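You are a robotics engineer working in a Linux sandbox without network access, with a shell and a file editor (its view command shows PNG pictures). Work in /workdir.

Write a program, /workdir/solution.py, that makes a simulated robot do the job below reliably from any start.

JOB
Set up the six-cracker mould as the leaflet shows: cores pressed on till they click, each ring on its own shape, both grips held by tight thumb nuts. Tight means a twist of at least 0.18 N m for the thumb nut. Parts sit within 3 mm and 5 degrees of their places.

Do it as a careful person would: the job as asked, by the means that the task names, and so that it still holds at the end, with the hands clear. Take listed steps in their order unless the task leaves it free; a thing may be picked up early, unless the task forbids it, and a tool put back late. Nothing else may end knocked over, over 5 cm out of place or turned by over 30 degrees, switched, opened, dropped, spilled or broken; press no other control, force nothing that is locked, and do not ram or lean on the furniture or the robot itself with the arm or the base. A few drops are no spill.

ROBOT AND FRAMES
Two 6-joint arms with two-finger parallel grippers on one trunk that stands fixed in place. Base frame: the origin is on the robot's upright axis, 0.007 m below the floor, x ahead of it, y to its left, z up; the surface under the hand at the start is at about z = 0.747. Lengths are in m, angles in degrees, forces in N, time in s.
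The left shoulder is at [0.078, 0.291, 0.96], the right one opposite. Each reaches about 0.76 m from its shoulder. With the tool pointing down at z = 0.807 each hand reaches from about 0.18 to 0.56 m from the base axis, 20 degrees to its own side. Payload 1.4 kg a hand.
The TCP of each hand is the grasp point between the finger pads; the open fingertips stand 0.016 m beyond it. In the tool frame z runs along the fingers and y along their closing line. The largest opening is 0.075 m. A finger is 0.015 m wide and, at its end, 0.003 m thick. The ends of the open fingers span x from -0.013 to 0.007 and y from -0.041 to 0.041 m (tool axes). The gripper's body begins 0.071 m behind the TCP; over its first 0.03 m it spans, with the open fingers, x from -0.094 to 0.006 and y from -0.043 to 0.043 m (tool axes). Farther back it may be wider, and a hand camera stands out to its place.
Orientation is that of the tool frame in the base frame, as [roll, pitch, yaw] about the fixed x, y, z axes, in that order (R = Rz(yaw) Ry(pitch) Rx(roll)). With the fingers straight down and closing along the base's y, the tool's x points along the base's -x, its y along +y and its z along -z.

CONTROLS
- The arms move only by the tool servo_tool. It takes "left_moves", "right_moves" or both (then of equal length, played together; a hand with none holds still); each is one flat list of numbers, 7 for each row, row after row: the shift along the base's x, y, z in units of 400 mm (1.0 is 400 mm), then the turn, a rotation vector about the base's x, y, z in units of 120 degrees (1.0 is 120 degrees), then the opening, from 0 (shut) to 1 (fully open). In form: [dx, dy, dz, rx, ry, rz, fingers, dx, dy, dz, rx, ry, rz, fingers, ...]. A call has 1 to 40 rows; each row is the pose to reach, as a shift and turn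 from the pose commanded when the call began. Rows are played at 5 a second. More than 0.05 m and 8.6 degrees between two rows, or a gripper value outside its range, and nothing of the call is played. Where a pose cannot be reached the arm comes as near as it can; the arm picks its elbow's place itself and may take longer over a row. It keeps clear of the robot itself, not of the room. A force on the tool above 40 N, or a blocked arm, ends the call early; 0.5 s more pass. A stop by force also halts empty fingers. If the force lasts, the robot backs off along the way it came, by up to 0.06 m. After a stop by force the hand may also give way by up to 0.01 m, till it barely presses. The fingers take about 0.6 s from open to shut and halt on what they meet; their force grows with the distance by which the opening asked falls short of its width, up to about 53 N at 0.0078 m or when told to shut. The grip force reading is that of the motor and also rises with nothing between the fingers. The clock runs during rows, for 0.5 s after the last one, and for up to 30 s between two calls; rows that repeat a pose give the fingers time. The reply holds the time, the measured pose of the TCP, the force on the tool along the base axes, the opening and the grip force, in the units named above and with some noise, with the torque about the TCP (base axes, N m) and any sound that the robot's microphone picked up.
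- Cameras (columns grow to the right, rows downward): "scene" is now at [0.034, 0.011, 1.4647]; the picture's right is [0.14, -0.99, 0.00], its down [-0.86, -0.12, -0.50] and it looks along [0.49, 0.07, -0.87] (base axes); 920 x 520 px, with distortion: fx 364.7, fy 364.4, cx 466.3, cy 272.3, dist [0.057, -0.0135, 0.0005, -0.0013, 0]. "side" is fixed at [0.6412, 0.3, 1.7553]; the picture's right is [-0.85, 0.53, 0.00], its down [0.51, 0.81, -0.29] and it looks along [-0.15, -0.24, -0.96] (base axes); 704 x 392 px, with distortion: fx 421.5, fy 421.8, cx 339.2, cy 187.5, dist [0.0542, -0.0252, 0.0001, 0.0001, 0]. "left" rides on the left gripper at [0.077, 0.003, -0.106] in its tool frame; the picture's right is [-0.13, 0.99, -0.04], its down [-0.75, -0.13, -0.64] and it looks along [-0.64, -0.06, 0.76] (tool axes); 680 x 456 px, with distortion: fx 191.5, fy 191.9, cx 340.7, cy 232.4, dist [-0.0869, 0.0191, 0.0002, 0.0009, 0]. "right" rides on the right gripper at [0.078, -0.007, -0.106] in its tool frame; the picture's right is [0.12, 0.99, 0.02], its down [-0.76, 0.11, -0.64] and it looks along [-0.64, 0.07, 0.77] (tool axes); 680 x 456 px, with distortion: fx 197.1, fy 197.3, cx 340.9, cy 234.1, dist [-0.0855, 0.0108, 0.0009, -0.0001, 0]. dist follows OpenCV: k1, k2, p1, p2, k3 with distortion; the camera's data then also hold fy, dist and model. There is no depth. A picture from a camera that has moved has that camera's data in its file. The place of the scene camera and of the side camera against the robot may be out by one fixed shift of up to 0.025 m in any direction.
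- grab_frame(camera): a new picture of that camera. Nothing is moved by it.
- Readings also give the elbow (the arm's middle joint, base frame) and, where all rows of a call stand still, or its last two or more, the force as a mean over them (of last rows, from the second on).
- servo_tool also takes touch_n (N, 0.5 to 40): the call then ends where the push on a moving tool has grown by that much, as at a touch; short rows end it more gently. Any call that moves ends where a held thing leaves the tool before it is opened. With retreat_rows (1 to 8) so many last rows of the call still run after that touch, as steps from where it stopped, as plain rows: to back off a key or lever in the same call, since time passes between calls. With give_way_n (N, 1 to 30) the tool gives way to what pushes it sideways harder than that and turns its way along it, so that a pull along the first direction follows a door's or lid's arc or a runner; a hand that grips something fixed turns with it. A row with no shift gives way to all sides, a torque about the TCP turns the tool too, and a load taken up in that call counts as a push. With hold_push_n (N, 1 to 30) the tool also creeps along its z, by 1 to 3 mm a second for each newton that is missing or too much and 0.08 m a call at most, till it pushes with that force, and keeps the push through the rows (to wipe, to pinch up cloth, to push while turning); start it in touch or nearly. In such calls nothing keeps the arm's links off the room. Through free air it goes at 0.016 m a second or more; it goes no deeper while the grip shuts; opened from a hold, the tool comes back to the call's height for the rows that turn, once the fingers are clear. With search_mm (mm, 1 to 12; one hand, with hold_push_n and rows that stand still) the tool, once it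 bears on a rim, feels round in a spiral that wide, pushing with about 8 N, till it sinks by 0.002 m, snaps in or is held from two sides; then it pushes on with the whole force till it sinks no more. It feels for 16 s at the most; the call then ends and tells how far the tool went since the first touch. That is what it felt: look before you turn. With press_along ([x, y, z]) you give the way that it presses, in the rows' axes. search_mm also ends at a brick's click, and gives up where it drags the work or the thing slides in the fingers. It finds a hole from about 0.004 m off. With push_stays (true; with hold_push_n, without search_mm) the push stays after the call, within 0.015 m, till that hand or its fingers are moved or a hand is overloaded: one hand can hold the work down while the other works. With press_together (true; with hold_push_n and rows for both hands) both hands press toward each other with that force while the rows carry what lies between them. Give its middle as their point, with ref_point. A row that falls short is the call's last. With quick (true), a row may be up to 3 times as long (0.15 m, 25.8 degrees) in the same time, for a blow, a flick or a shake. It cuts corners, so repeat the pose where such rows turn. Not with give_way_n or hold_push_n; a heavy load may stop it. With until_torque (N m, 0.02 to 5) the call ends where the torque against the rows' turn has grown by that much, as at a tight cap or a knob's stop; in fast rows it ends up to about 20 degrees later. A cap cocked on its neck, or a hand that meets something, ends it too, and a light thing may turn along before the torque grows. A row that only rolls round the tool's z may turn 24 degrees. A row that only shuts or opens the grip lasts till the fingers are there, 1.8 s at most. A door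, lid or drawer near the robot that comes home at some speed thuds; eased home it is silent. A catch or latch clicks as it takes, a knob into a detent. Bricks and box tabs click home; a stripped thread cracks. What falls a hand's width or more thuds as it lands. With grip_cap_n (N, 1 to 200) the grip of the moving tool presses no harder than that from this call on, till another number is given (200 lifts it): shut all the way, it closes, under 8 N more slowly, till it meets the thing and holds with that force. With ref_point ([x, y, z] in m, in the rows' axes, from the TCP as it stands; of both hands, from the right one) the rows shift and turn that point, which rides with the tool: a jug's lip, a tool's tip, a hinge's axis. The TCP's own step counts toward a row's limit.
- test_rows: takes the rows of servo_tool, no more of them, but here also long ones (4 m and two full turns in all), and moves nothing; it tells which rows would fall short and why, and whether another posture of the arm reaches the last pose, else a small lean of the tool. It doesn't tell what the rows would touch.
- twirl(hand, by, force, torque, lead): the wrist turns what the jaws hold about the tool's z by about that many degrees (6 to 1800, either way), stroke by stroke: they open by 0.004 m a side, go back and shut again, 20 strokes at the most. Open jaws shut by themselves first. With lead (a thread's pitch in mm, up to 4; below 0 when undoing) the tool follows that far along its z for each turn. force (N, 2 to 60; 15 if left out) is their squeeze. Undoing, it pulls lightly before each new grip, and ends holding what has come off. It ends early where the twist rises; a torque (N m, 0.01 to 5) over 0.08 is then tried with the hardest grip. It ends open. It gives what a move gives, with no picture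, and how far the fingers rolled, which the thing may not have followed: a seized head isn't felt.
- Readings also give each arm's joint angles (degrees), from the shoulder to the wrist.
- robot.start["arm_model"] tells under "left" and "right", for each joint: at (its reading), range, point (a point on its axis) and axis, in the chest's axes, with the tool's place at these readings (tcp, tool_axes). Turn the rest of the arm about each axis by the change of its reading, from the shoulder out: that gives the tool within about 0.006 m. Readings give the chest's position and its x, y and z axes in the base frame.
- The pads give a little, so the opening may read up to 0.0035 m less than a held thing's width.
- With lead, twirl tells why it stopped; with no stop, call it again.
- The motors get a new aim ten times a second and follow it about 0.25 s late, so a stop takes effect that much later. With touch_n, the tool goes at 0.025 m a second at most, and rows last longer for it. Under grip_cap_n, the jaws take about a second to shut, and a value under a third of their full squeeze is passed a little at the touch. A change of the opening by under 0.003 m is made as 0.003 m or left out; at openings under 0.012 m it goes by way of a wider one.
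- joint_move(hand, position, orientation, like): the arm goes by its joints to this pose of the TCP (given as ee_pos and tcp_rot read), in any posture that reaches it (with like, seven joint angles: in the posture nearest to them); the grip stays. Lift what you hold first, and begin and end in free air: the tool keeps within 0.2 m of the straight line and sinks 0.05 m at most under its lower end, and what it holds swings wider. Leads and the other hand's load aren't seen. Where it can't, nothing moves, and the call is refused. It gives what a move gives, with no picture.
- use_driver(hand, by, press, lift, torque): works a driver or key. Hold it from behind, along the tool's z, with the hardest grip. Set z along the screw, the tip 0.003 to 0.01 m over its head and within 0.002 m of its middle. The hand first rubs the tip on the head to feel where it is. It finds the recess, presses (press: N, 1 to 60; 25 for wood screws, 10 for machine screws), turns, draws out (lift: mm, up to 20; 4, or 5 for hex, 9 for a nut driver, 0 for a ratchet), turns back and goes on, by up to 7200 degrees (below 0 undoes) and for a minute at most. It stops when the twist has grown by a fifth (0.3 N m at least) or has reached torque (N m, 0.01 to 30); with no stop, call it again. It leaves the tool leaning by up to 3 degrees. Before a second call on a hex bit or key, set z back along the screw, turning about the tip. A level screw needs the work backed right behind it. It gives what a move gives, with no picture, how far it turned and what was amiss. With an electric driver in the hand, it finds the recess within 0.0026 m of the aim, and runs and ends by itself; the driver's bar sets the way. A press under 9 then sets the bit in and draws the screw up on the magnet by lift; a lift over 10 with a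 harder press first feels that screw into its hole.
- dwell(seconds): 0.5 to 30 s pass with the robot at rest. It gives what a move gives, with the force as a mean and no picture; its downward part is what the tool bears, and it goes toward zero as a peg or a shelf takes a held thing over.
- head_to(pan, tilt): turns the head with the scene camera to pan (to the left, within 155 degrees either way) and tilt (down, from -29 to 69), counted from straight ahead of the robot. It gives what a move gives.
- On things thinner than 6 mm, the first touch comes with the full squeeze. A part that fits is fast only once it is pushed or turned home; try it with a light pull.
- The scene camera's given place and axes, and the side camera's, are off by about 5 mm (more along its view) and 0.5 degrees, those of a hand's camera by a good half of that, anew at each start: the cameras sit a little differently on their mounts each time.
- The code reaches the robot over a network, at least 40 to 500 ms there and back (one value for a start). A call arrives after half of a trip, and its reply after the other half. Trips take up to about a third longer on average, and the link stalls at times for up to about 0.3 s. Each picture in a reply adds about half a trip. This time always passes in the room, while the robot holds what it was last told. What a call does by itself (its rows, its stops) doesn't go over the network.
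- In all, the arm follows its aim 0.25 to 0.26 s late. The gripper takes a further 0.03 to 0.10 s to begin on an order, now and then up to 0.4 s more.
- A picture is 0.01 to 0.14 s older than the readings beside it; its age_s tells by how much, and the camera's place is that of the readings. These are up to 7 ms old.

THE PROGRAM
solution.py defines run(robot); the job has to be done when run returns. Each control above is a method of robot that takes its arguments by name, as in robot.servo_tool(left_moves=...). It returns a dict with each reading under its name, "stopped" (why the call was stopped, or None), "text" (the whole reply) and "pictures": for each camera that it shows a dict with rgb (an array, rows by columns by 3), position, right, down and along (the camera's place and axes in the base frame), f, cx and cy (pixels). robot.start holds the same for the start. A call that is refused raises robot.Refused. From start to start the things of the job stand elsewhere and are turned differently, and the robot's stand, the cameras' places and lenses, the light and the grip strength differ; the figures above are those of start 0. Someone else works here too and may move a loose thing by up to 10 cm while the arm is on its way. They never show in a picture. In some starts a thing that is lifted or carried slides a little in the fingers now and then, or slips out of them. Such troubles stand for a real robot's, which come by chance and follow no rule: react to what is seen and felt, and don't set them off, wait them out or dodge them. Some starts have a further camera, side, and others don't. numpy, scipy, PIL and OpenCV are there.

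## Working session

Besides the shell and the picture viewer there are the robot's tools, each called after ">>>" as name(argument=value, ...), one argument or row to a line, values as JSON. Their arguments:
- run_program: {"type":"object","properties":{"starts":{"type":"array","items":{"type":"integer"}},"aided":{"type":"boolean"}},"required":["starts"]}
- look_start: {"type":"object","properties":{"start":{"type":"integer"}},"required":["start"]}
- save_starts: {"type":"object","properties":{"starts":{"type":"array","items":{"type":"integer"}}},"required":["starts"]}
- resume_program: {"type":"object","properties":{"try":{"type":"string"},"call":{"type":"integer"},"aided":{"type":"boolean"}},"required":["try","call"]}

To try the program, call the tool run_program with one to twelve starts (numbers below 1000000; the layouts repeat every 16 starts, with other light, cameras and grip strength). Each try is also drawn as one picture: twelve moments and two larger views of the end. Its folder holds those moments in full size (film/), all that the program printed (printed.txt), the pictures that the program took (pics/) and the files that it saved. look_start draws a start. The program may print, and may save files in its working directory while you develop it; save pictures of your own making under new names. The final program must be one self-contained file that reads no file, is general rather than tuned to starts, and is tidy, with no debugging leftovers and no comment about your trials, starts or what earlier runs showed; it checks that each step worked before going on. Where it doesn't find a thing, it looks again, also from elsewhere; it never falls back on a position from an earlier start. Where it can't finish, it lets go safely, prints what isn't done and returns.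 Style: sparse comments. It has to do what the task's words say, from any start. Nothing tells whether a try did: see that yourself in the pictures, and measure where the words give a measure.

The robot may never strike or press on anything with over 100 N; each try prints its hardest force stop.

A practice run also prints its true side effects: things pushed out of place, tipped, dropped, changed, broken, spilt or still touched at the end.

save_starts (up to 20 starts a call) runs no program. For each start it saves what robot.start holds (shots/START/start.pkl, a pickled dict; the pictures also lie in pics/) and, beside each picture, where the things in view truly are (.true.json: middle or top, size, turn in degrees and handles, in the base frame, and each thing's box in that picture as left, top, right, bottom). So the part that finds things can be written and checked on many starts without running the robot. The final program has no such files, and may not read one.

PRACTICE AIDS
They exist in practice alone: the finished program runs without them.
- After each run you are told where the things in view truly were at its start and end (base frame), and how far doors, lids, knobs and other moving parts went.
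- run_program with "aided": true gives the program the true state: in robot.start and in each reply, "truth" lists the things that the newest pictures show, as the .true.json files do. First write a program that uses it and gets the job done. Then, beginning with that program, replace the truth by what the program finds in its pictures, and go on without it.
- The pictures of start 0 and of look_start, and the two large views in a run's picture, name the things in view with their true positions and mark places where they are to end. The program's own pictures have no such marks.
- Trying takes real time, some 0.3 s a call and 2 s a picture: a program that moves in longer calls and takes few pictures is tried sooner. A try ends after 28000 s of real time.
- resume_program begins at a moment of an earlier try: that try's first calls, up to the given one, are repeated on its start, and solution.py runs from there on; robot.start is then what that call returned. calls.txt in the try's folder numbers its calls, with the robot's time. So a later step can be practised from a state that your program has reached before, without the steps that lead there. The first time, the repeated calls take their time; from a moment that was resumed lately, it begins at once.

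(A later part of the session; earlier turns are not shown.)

View /workdir/dev/t.png

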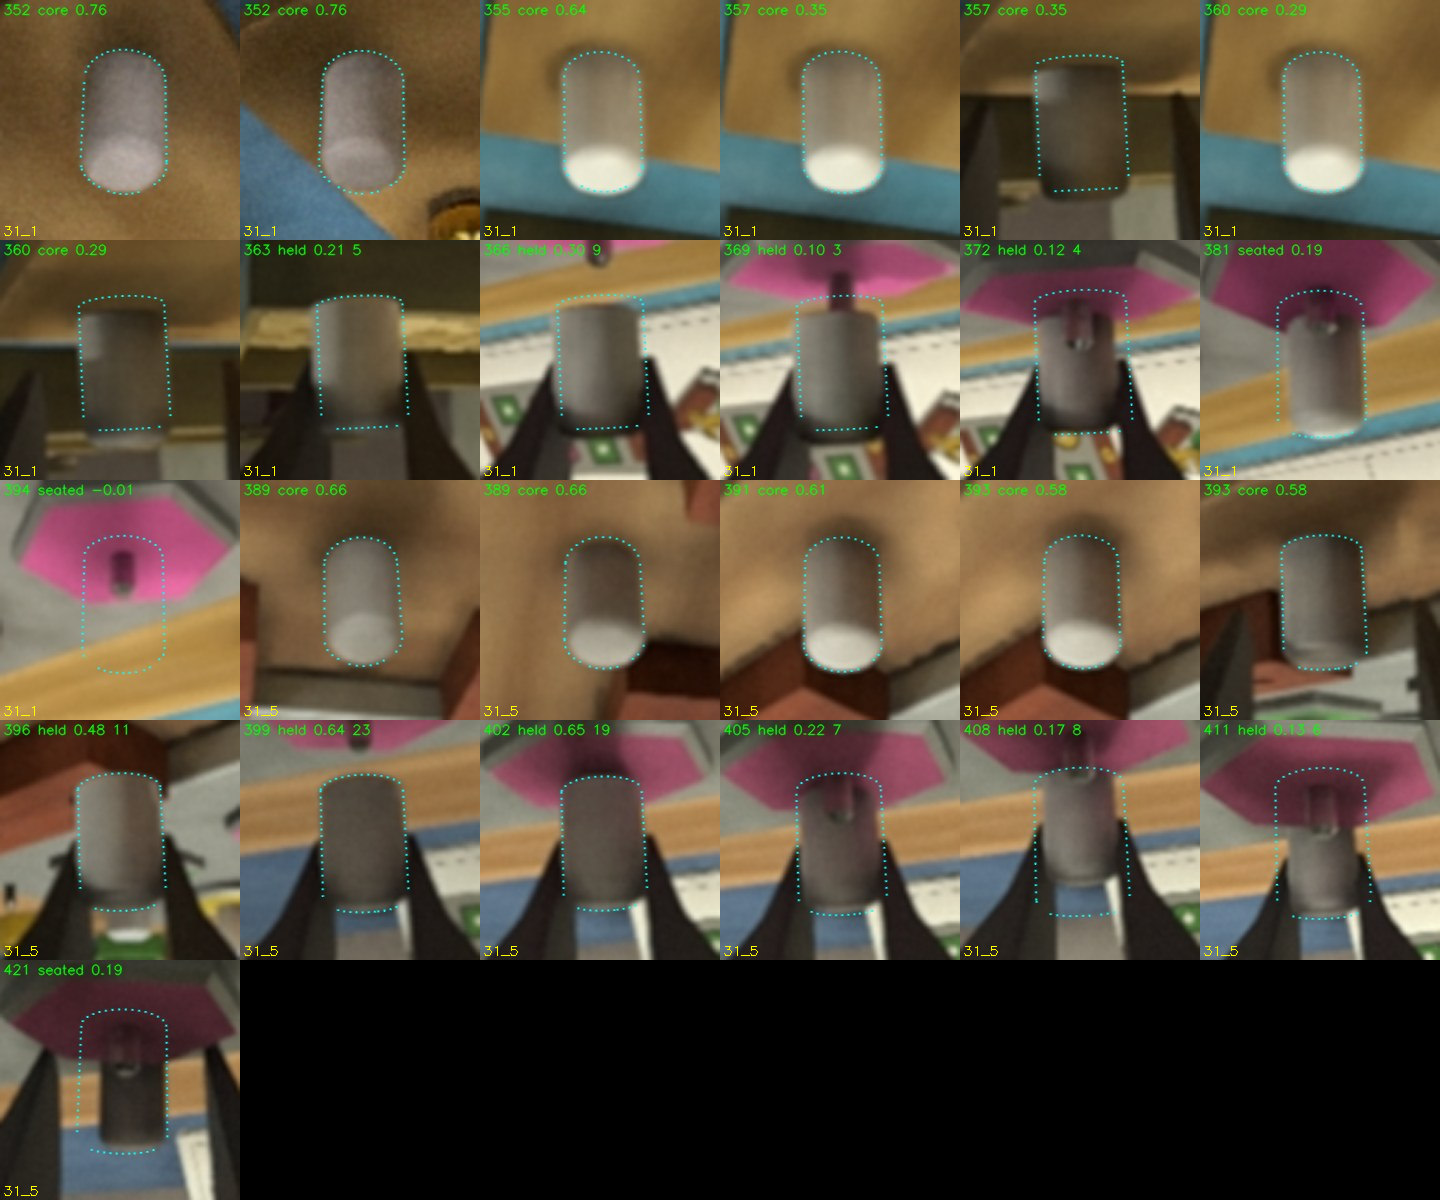

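```bash
cd /workdir && ls dev dev/src runs | head -150 && wc -l dev/src/*
```

```text
dev:
__pycache__
b1.py
b2.py
b3.py
b4.py
body.npz
build.py
c1.pkl
c1.png
c1.py
c2.png
c2.py
c3.png
c3.py
c4.py
c5.py
c6.pkl
c6.py
cal0.pkl
cal0.py
cal1.py
cal2.py
col0.py
common.py
crop.py
data.py
ds
ed.py
exp
fing0.py
h1.py
hd.py
hd2.py
hooks.py
j1.py
kin.py
kin0.py
lg.py
list.py
m0.png
m1.png
mont.py
ms.py
nt.sh
o1.py
o2.py
o3.py
o4.py
p1.py
prog.py
rob.py
rv.py
s0.py
s1.py
s2.py
s3.py
s4.py
s5.py
s6.py
s7.py
sn.py
src
src_v1
src_v2
src_v3
st.py
t.png
t1.png
tile.py
tr.py
v0.py
viz.py
z1.py
z2.py
z3.py
z4.py
z5.py
z6.py
z7.py
z8.py
z9.py

dev/src:
a_geometry.py
b_vision.py
c_parts.py
d_arm.py
e_calib.py
f_bench.py
g_plan.py
h_cell.py
i_handling.py
j_job.py

runs:
003_start0
004_start0
005_start0
006_start0
006_start16
007_start0
008_start0
008_start2
009_start11
009_start12
009_start13
009_start14
009_start17
009_start2
009_start3
009_start31
009_start4
009_start5
009_start8
009_start9
010_start0
010_start5
011_start0
011_start1
011_start10
011_start12
011_start13
011_start15
011_start2
011_start21
011_start4
011_start6
011_start7
011_start8
012_start0
013_start0
014_start0
015_start0
016_start0
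017_start0
018_start0
019_start0
020_start0
021_start21
022_start21
023_start21
024_start21
025_start21
026_start0
027_start0
028_start0
029_start0
029_start13
029_start16
   160 dev/src/a_geometry.py
   327 dev/src/b_vision.py
   176 dev/src/c_parts.py
   234 dev/src/d_arm.py
    77 dev/src/e_calib.py
   276 dev/src/f_bench.py
   187 dev/src/g_plan.py
   185 dev/src/h_cell.py
   321 dev/src/i_handling.py
   114 dev/src/j_job.py
  2057 total
```

```bash
cd /workdir && cat dev/src/a_geometry.py dev/src/b_vision.py
```

```text
"""Sets up the six-cracker mould: cores, rings, grips and thumb nuts, in the leaflet's order."""
import functools
import itertools
from collections import namedtuple

import cv2
import numpy as np
from scipy.linalg import block_diag
from scipy.ndimage import gaussian_filter1d
from scipy.optimize import least_squares
from scipy.spatial import ConvexHull
from scipy.spatial.transform import Rotation

rad, deg, norm = np.radians, np.degrees, np.linalg.norm
UP = np.array([0.0, 0.0, 1.0])


class Trouble(Exception):
    """A step did not work; it may be tried again."""


# ---------------------------------------------------------------- poses

def rot_about(axis, a):
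    R, i, j = np.zeros(np.shape(a) + (3, 3)), (axis + 1) % 3, (axis + 2) % 3
    c, s = np.cos(a), np.sin(a)
    R[..., axis, axis], R[..., i, i], R[..., j, j], R[..., j, i], R[..., i, j] = 1, c, c, s, -s
    return R


rot_x, rot_y, rot_z = (functools.partial(rot_about, axis) for axis in range(3))


def rot(vector):
    return cv2.Rodrigues(np.array(vector, float))[0]


def rotvec(R):
    return Rotation.from_matrix(R).as_rotvec()


def pose(p=(0, 0, 0), R=np.eye(3)):
    T = np.zeros(np.broadcast_shapes(np.shape(p)[:-1], R.shape[:-2]) + (4, 4))
    T[..., :3, :3], T[..., :3, 3], T[..., 3, 3] = R, p, 1
    return T


def inv(T):
    return pose(-T[:3, :3].T @ T[:3, 3], T[:3, :3].T)


def apply(T, X):
    return np.asarray(X, float) @ np.swapaxes(T[..., :3, :3], -1, -2) + (T[:3, 3] if T.ndim == 2 else T[..., None, :3, 3])


def shifted(T, d):
    return pose(T[..., :3, 3] + d, T[..., :3, :3])


def wrap(a, period=2 * np.pi):
    return (a + period / 2) % period - period / 2


def heading(a):
    return np.array([np.cos(a), np.sin(a), 0.0])


def angle_of(v):
    return np.arctan2(v[1], v[0])


def yaw_of(T):
    return angle_of(T[:, 0])


def tilt_of(T):
    return np.arccos(np.clip(T[2, 2], -1, 1))


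PINCH = np.array([0.001, 0, 0.008])


def hand_pose(point, azimuth, lean, roll=0.0):
    """The hand that pinches at a point: fingers leaning towards the azimuth, camera behind them. Takes arrays."""
    angles = np.stack(np.broadcast_arrays(azimuth, np.pi - lean, roll), -1)
    R = Rotation.from_euler("ZYZ", angles.reshape(-1, 3)).as_matrix().reshape(angles.shape + (3,))
    return pose(point - R @ PINCH, R)


def azimuth_of(T):
    return angle_of(T[:, 1]) - np.pi / 2


# ---------------------------------------------------------------- arm kinematics

JOINT_MIN = rad([-120, -45, 24, -87, -87, -117])
JOINT_MAX = rad([120, 115, 160, 87, 87, 117])
UPPER_ARM, FOREARM, WRIST = 0.264, np.array([-0.06, 0, 0.245]), 0.074
TOOL = np.array([0.044, 0, 0.1663])


TRUNK_CORNER = np.array([0.135, 0.402, 0.834])
# Balls on the hand, the camera's first, that the robot keeps off its trunk.
GUARDS = np.array([(0.09, 0, -0.122, 0.04), (0, 0.04, 0.01, 0.033), (0, -0.04, 0.01, 0.033),
                   (-0.029, 0.026, -0.058, 0.073), (-0.029, -0.026, -0.058, 0.073)])


def arm_root(side):
    return np.array([0.06, -0.3 * side, 0.96])


def chain(side, q):
    """Tool pose, and the axis and a point of each joint, for one or many postures."""
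    q = np.moveaxis(q, -1, 0)
    R = rot_z(side * q[0])
    points = [arm_root(side)]
    axes = [side * UP] + [R[..., 1]] * 3
    for link, angle in (([0.02, 0, 0], q[1]), ([0, 0, UPPER_ARM], q[2]), (FOREARM, q[3])):
        points.append(points[-1] + R @ link)
        R = R @ rot_y(angle)
    points += [points[-1] + WRIST * R[..., 2]] * 2
    axes.append(side * R[..., 0])
    R = R @ rot_x(side * q[4])
    axes.append(side * R[..., 2])
    R = R @ rot_z(side * q[5])
    return pose(points[-1] + R @ TOOL, R), axes, points


def forward(side, q):
    return chain(side, q)[0]


def jacobian(side, q, point):
    _, axes, points = chain(side, q)
    return np.hstack([np.cross(axes, point - points), axes]).T


def body_clearance(side, q):
    """How much nearer the robot would let the hand come to its trunk or its shoulder."""
    X = apply(forward(side, q), GUARDS[:, :3])
    trunk = norm(np.maximum(abs(X) - TRUNK_CORNER, 0), axis=-1) - GUARDS[:, 3]
    shoulder = norm(np.maximum(X[..., 0, :] - arm_root(side), [-1, -1, 0]), axis=-1) - 0.075
    return np.minimum(trunk.min(-1), shoulder)


def inverse(side, T):
    """Elbow-up joint angles for one or many tool poses; NaN where a pose is too far."""
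    x, y, z = np.moveaxis(T[..., :3, 3] - T[..., :3, :3] @ TOOL - arm_root(side), -1, 0)
    base = np.arctan2(y, x)
    c, s = np.cos(base)[..., None], np.sin(base)[..., None]
    ahead, across = c * T[..., 0, :3] + s * T[..., 1, :3], c * T[..., 1, :3] - s * T[..., 0, :3]
    pitch = np.arctan2(ahead[..., 2], T[..., 2, 2]) % (2 * np.pi)
    r, z = np.hypot(x, y) - 0.02 - WRIST * np.sin(pitch), z - WRIST * np.cos(pitch)
    fore = norm(FOREARM)
    c = (r * r + z * z - UPPER_ARM ** 2 - fore ** 2) / (2 * UPPER_ARM * fore)
    bend = np.arccos(np.where(abs(c) <= 1, c, np.nan))
    shoulder = np.arctan2(r, z) - np.arctan2(fore * np.sin(bend), UPPER_ARM + fore * c)
    elbow = bend + np.arctan2(-FOREARM[0], FOREARM[2])
    return np.stack([side * base, shoulder, elbow, pitch - shoulder - elbow, -side * np.arcsin(np.clip(across[..., 2], -1, 1)),
                     side * np.arctan2(across[..., 0], across[..., 1])], -1)


# ---------------------------------------------------------------- shapes

class Prism:
    """Upright prism over a convex outline. It is hollow if it has a wall, and its top edge may be bevelled."""

    def __init__(self, colour, sides, width, low, high, wall=0.0, length=None, centre=(0, 0), turn=0.0, bevel=0.0):
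        self.colour, self.low, self.high, self.wall = colour, low, high, wall
        angles = turn + 2 * np.pi * np.arange(sides) / sides
        self.normals = n = np.c_[np.cos(angles), np.sin(angles), np.zeros(sides)]
        half = np.full(sides, width / 2)
        half[1::2] = (length or width) / 2
        self.offsets = half + n[:, :2] @ centre
        self.centre = np.array([*centre, (low + high) / 2])
        profile = [(0, low), (0, high - bevel)] + [(bevel, high)] * bool(bevel) + [(wall, high), (wall, low)] * bool(wall)
        self.rims = [self.corners(self.offsets - inset) + z * UP for inset, z in profile]
        self.faces = [-UP, n] + [n + UP] * bool(bevel) + [UP] + [-n, -UP] * bool(wall)
        self.points = np.vstack([self.rims[0], self.rims[0] + (high - low) * UP])
        self.radius = norm(self.points - self.centre, axis=1).max()

    def filled(self, d=(0, 0, 0)):
        return Prism(self.colour, len(self.normals), 2 * self.offsets[0], self.low + d[2], self.high + d[2], 0.0,
                     2 * self.offsets[1], d[:2], angle_of(self.normals[0]))

    def corners(self, offsets):
        a, b = np.roll(self.normals, 1, 0), self.normals
        da, db = np.roll(offsets, 1), offsets
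        det = a[:, 0] * b[:, 1] - a[:, 1] * b[:, 0]
        return np.c_[(da * b[:, 1] - db * a[:, 1]) / det, (db * a[:, 0] - da * b[:, 0]) / det, 0 * det]

    def silhouette(self, eye, step):
        """Points along the outline seen from eye, and the outward direction across the line of sight."""
        foot, n = self.rims[0], self.normals
        facing = n @ eye > self.offsets
        edge = (facing != np.roll(facing, 1)) & (self.high > self.low)
        starts, ends, outs = [foot[edge]], [self.rims[1][edge]], [(n + np.roll(n, 1, 0))[edge]]
        for rim, face, next_face in zip(self.rims, self.faces, self.faces[1:]):
            edge = ((eye - rim) * face).sum(1) * ((eye - rim) * next_face).sum(1) < 0
            starts.append(rim[edge])
            ends.append(np.roll(rim, -1, 0)[edge])
            outs.append((face + next_face)[edge])
        starts, runs, outs = np.vstack(starts), np.vstack(ends) - np.vstack(starts), np.vstack(outs)
        lengths = norm(np.cross(runs, starts - eye), axis=1) / norm(starts - eye, axis=1) + 1e-9
        total = np.cumsum(lengths)
        s = np.arange(step / 2, total[-1], step)
        i = np.searchsorted(total, s)
        X = starts[i] + runs[i] * (1 - (total[i] - s) / lengths[i])[:, None]
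        out = np.cross(runs[i], X - eye)
        return X, out * (np.sign((out * outs[i]).sum(1)) / norm(out, axis=1))[:, None]

    def hit(self, eye, X):
        """Where the rays from eye through X first meet the prism: 1 at X, infinite for a miss."""
        def span(normals, offsets):
            rate = (X - eye) @ normals.T + 1e-15
            t = (offsets - normals @ eye) / rate
            return np.where(rate < 0, t, -np.inf).max(1), np.where(rate > 0, t, np.inf).min(1)

        first, last = span(np.vstack([self.normals, UP, -UP]), np.r_[self.offsets, self.high, -self.low])
        if self.wall:
            enter, leave = span(self.normals, self.offsets - self.wall)
            first = np.where((enter < first) & (first < leave), leave, first)
        return np.where((first <= last) & (first > 0), first, np.inf)


# ---------------------------------------------------------------- pictures

# Each colour is a stretch in (red against green, yellow against blue), as logarithms.
COLOURS = {
    "white": [(0.0, 0.0), (0.02, 0.06)],
    "board": [(0.22, 0.45), (0.28, 0.62)],
    "table": [(-0.30, -0.25), (-0.35, -0.60)],
    "green": [(-0.35, 0.25), (-0.55, 0.65)],
    "pink": [(0.45, -0.05), (1.00, -0.10)],
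    "yellow": [(0.12, 1.00), (0.30, 1.50)],
    "brown": [(0.62, 0.45), (0.85, 0.75)],
}
GROUNDS = ("white", "board", "table")
CHROMA_STEP, CHROMA_BINS = 0.025, 160
GAMMA = 1.3
SWELL = 4.0


def chroma(rgb, white):
    L = np.log(rgb / white + 8)
    return np.stack([L[..., 0] - L[..., 1], (L[..., 0] + L[..., 1]) / 2 - L[..., 2]], -1)


class Palette:
    """What the colours of the job look like to one camera."""

    def __init__(self):
        self.white = np.ones(3, np.float32)
        self.colours = {name: np.array(ends) for name, ends in COLOURS.items()}
        self.update()

    def update(self):
        axis = (np.arange(CHROMA_BINS) - CHROMA_BINS / 2 + 0.5) * CHROMA_STEP
        grid = np.stack(np.meshgrid(axis, axis, indexing="ij"), -1)
        far = {}
        for name, shades in self.colours.items():
            for a, b in zip(shades, shades[1:]):
                t = np.clip((grid - a) @ (b - a) / ((b - a) @ (b - a) + 1e-9), 0, 1)
                far[name] = np.minimum(far.get(name, np.inf), norm((grid - a - t[..., None] * (b - a)) * [1.4, 1], axis=-1))
        self.tables = {}
        for name, own in far.items():
            other = np.min([d * (1 if n in GROUNDS else 2) for n, d in far.items() if n != name], 0)
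            self.tables[name] = np.clip(0.5 + 1.2 * (other - own) / (other + own + 1e-6), 0, 1).astype(np.float32).ravel()
        # White in the shade takes on much of the colour round it.
        tinge = np.max([grid @ c.mean(0) / norm(c.mean(0)) ** 2 for name, c in self.colours.items() if name != "white"], 0)
        self.tables["white"] = np.clip(1.3 - 1.2 * tinge, 0, 1).astype(np.float32).ravel()


class View:
    """A picture and the pose of its camera. Pixels that the robot itself hides are blind."""

    def __init__(self, picture, T, palette):
        self.rgb = np.asarray(picture["rgb"], np.float32)
        self.T, self.palette = T, palette
        self.focal = np.array([picture["f"], picture.get("fy", picture["f"])])
        self.middle = np.array([picture["cx"], picture["cy"]])
        self.dist = np.array(picture.get("dist", np.zeros(5)), float)
        self.blind = np.zeros(self.rgb.shape[:2], np.float32)
        self.maps, self.bins = {}, None

    @property
    def eye(self):
        return self.T[:3, 3]

    def project(self, X):
        c = (X - self.eye) @ self.T[:3, :3]
        depth = np.maximum(c[..., 2], 1e-4)
        x, y = c[..., 0] / depth, c[..., 1] / depth
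        k1, k2, p1, p2, k3 = self.dist
        r = np.minimum(x * x + y * y, 6.0)
        g = 1 + r * (k1 + r * (k2 + r * k3))
        u = np.stack([x * g + 2 * p1 * x * y + p2 * (r + 2 * x * x), y * g + 2 * p2 * x * y + p1 * (r + 2 * y * y)], -1)
        return np.where((r < 6)[..., None], u, 9 * u / norm(u + 1e-9, axis=-1, keepdims=True)) * self.focal + self.middle

    def on_level(self, pixels, z):
        """The points at height z that these pixels show."""
        u = (np.array(pixels, float).reshape(-1, 1, 2) - self.middle) / self.focal
        rays = np.c_[cv2.undistortPoints(u, np.eye(3), self.dist)[:, 0], np.ones(len(u))] @ self.T[:3, :3].T
        return self.eye + rays * ((z - self.eye[2]) / np.minimum(rays[:, 2], -0.02))[:, None]

    def pixel_size(self, point):
        return norm(point - self.eye) / self.focal[0]

    def sample(self, image, pixels, outside=0.0):
        grid = pixels.astype(np.float32).reshape(-1, pixels.shape[-2], 2)
        if not grid.size:
            return np.zeros(pixels.shape[:-1] + image.shape[2:], np.float32)
        values = cv2.remap(image, grid, None, cv2.INTER_LINEAR, borderValue=outside)
        return values.reshape(pixels.shape[:-1] + image.shape[2:])

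    def sees(self, pixels):
        return self.sample(self.blind, pixels, 1.0) < 0.01

    def likeness(self, colour):
        """For each pixel, from 0 to 1, how much it has that colour."""
        if self.bins is None:
            cell = np.clip(chroma(self.rgb, self.palette.white) / CHROMA_STEP + CHROMA_BINS / 2, 0, CHROMA_BINS - 1)
            self.bins = cell[..., 0].astype(int) * CHROMA_BINS + cell[..., 1].astype(int)
        if colour not in self.maps:
            self.maps[colour] = self.palette.tables[colour][self.bins]
            if colour == "white":
                self.maps[colour] *= np.clip(self.rgb[..., 1] / 20 - 1, 0, 1)
        return self.maps[colour]

    def repaint(self):
        self.maps, self.bins = {}, None

    def mask(self, X, margin):
        """The pixels that a convex body ahead of the camera covers."""
        hull = cv2.convexHull(self.project(X).round().astype(np.int32))
        image = cv2.fillConvexPoly(np.zeros(self.blind.shape, np.uint8), hull, 1)
        return cv2.polylines(image, [hull], True, 1, 2 * margin) > 0

    def cover(self, X, margin):
        """The same for a body that may reach behind the camera."""
        def ahead(points):
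            local = (points - self.eye) @ self.T[:3, :3]
            return points[2.3 * local[:, 2] > norm(local[:, :2], axis=1)]

        if len(ahead(X)) < len(X):
            X = ahead(np.linspace(X[:, None], X[None], 9).reshape(-1, 3))
        return self.mask(X, margin) if len(X) >= 3 else np.zeros(self.blind.shape, bool)

    def hide(self, X, margin):
        self.blind[self.cover(X, margin)] = 1

    def blobs(self, colour, least):
        count, _, stats, centres = cv2.connectedComponentsWithStats(
            ((self.likeness(colour) > 0.5) & (self.blind == 0)).astype(np.uint8))
        keep = [i for i in range(1, count) if stats[i, cv2.CC_STAT_AREA] >= least]
        return centres[keep], stats[keep, cv2.CC_STAT_AREA]


# ---------------------------------------------------------------- fitting shapes to pictures

def outline(view, shape, T, others=(), gap=2.5):
    """The visible outline of a shape at pose T: points and directions in its own frame, and colours."""
    eye = apply(inv(T), view.eye)
    parts = []
    for prism in shape:
        size = view.pixel_size(apply(T, prism.centre))
        X, out = prism.silhouette(eye, max(gap * size, min(prism.radius / 12, 0.006)))
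        if prism.wall:
            keep = np.isinf(prism.hit(eye, X + 1.5 * size * out))
            X, out = X[keep], out[keep]
        parts.append((X, out * size, np.full(len(X), prism.colour, object), np.full(len(X), id(prism))))
    X, out, colours, owners = (np.concatenate(p) for p in zip(*parts))
    world = apply(T, X - out)
    sight = world - view.eye
    keep = np.ones(len(X), bool)
    for other, place in [(shape, T), *others]:
        local, local_eye = apply(inv(place), world), apply(inv(place), view.eye)
        for prism in other:
            near = norm(np.cross(apply(place, prism.centre) - view.eye, sight), axis=1) < prism.radius * norm(sight, axis=1)
            near &= owners != id(prism)
            if near.any():
                keep[near] &= prism.hit(local_eye, local[near]) > 1
    return X[keep], out[keep], colours[keep]


def contrast(view, edge, T, shifts=np.zeros((1, 3)), depth=1.5):
    """How well an outline parts its colour from the rest, for each shift; and the share that is in view."""
    X, out, colours = edge
    total, seen = np.zeros(len(shifts)), np.zeros(len(shifts))
    for colour in set(colours):
        own = colours == colour
        inner, outer = (view.project(apply(T, X[own] + s * depth * out[own]) + shifts[:, None]) for s in (-1, 1))
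        visible = view.sees(inner) & view.sees(outer)
        like = view.likeness(colour)
        total += ((view.sample(like, inner) - view.sample(like, outer)) * visible).sum(1)
        seen += visible.sum(1)
    return total / np.maximum(seen, 0.5 * len(X) + 1), seen / (len(X) + 1e-9)


def disc(radius, step, heights=(0,)):
    axis = np.arange(-np.ceil(radius / step), np.ceil(radius / step) + 1) * step
    return np.array([(x, y, z) for x in axis for y in axis for z in heights if np.hypot(x, y) <= radius + step / 2])


def search(views, shape, poses, radius, others=()):
    """These poses, each at its best shift of up to radius, the best first."""
    size = views[0].pixel_size(poses[0][:3, 3])
    step = max(1.5 * size, radius / 10)
    shifts = disc(radius, step, (0, -0.002, 0.002, -0.004, 0.004) if len(views) > 1 else (0,))
    found = []
    for T in poses:
        scores = np.mean([contrast(v, outline(v, shape, T, others, 4), T, shifts, max(1.5, 0.8 * step / size))[0] for v in views], 0)
        found.append((scores.max(), shifted(T, shifts[scores.argmax()])))
    return sorted(found, key=lambda f: -f[0])


def find_edges(view, edge, T, reach):
    """Looks for the true edge across each point of an outline, up to reach pixels away."""
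    X, out, colours = edge
    at = view.project(apply(T, X))
    along = view.project(apply(T, X + 0.1 * np.cross(out, (X - apply(inv(T), view.eye))) / norm(T[:3, 3] - view.eye))) - at
    across = np.c_[along[:, 1], -along[:, 0]] / (norm(along, axis=1, keepdims=True) + 1e-12)
    across *= np.sign(((view.project(apply(T, X + out)) - at) * across).sum(1))[:, None]
    steps = np.arange(-reach - 5, reach + 5.1, 0.5)
    lines = at[:, None] + steps[:, None] * across[:, None]
    like = np.zeros(lines.shape[:2])
    for colour in set(colours):
        like[colours == colour] = view.sample(view.likeness(colour), lines[colours == colour])
    sums = np.cumsum(like, 1)
    middle = np.arange(10, len(steps) - 10)
    drop = (sums[:, middle - 1] - sums[:, middle - 6] - sums[:, middle + 5] + sums[:, middle]) / 5
    best = (drop * (1 - 0.3 * (steps[middle] / reach) ** 2)).argmax(1)
    rows = np.arange(len(X))
    near = middle[best][:, None] + np.arange(-10, 11)
    window = lines[rows[:, None], near]
    rgb = view.sample(view.rgb, window) ** GAMMA * 255 ** (1 - GAMMA)

    # The edge is placed by the part of the inner colour that shading of the outer one cannot produce.
    inner, outer = rgb[:, 4:7].mean(1), rgb[:, -6:-2].mean(1) + 1
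    shade = outer / norm(outer, axis=1, keepdims=True)
    brighter = ((inner - outer) * shade).sum(1, keepdims=True) * shade
    hue = inner - outer - brighter
    signal = hue + brighter / (1 + (norm(hue, axis=1, keepdims=True) / 6) ** 4)
    slope = -gaussian_filter1d(np.einsum("nsc,nc->ns", rgb, signal), 1.6, order=1, mode="nearest")
    peak = slope[:, 6:-6].argmax(1) + 6
    before, top, after = (slope[rows, peak + i] for i in (-1, 0, 1))
    where = steps[near[rows, peak]] + 0.25 * (after - before) / np.maximum(2 * top - before - after, 1e-6)
    good = (drop[rows, best] > 0.35) & view.sees(window[:, 6:-6]).all(1) & (top >= np.maximum(before, after))
    return X[good], (at + where[:, None] * across)[good], across[good]


def twisted(T, d):
    return pose(T[:3, 3] + d[:3], rot(d[3:]) @ T[:3, :3])


def difference(A, B):
    return np.r_[A[:3, 3] - B[:3, 3], rotvec(A[:3, :3] @ B[:3, :3].T)]


class Fit:
    """Pose of a shape fitted to the edges in some views, held near T by sigma (shifts, then turns, in these axes).

    Blur and shade move all edges in or out alike; that swell is fitted too, so that it does not pass for distance."""

    def __init__(self, views, shape, T, sigma, others=(), reaches=(5, 3, 2), axes=np.eye(3)):
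        scaled = np.kron(np.eye(2), axes) / sigma
        prior, stiffness, swell = T, block_diag(scaled @ scaled.T, SWELL), 0.0
        for reach in reaches:
            edges = [outline(view, shape, T, others) for view in views]
            marks = [find_edges(view, edge, T, reach) for view, edge in zip(views, edges)]

            def misses(P):
                return swell + np.concatenate([((v.project(apply(P, X)) - at) * n).sum(1) for v, (X, at, n) in zip(views, marks)])

            for _ in range(3):
                miss = misses(T)
                J = np.stack([(misses(twisted(T, 1e-5 * d)) - miss) / 1e-5 for d in np.eye(6)] + [np.ones(len(miss))], 1)
                weight = 1 / (1 + (miss / (0.25 * reach)) ** 2) / (0.5 * reach) ** 2
                normal = J.T @ (J * weight[:, None])
                step = -np.linalg.solve(normal + stiffness, J.T @ (weight * miss) + stiffness @ np.r_[difference(T, prior), swell])
                T, swell = twisted(T, step[:6]), swell + step[6]
        self.T, self.information = T, normal[:6, :6]
        self.swell = swell  # dev
        self.count = int((abs(miss) < 0.8).sum())
        self.share = self.count / (sum(len(edge[0]) for edge in edges) + 1e-9)
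        scores, seen = np.array([contrast(v, edge, T) for v, edge in zip(views, edges)])[..., 0].T
        self.merit = min((scores.mean() + self.share / max(seen.mean(), 0.5)) / 2, 0.15 + scores[seen > 0.4].min(initial=1))
```

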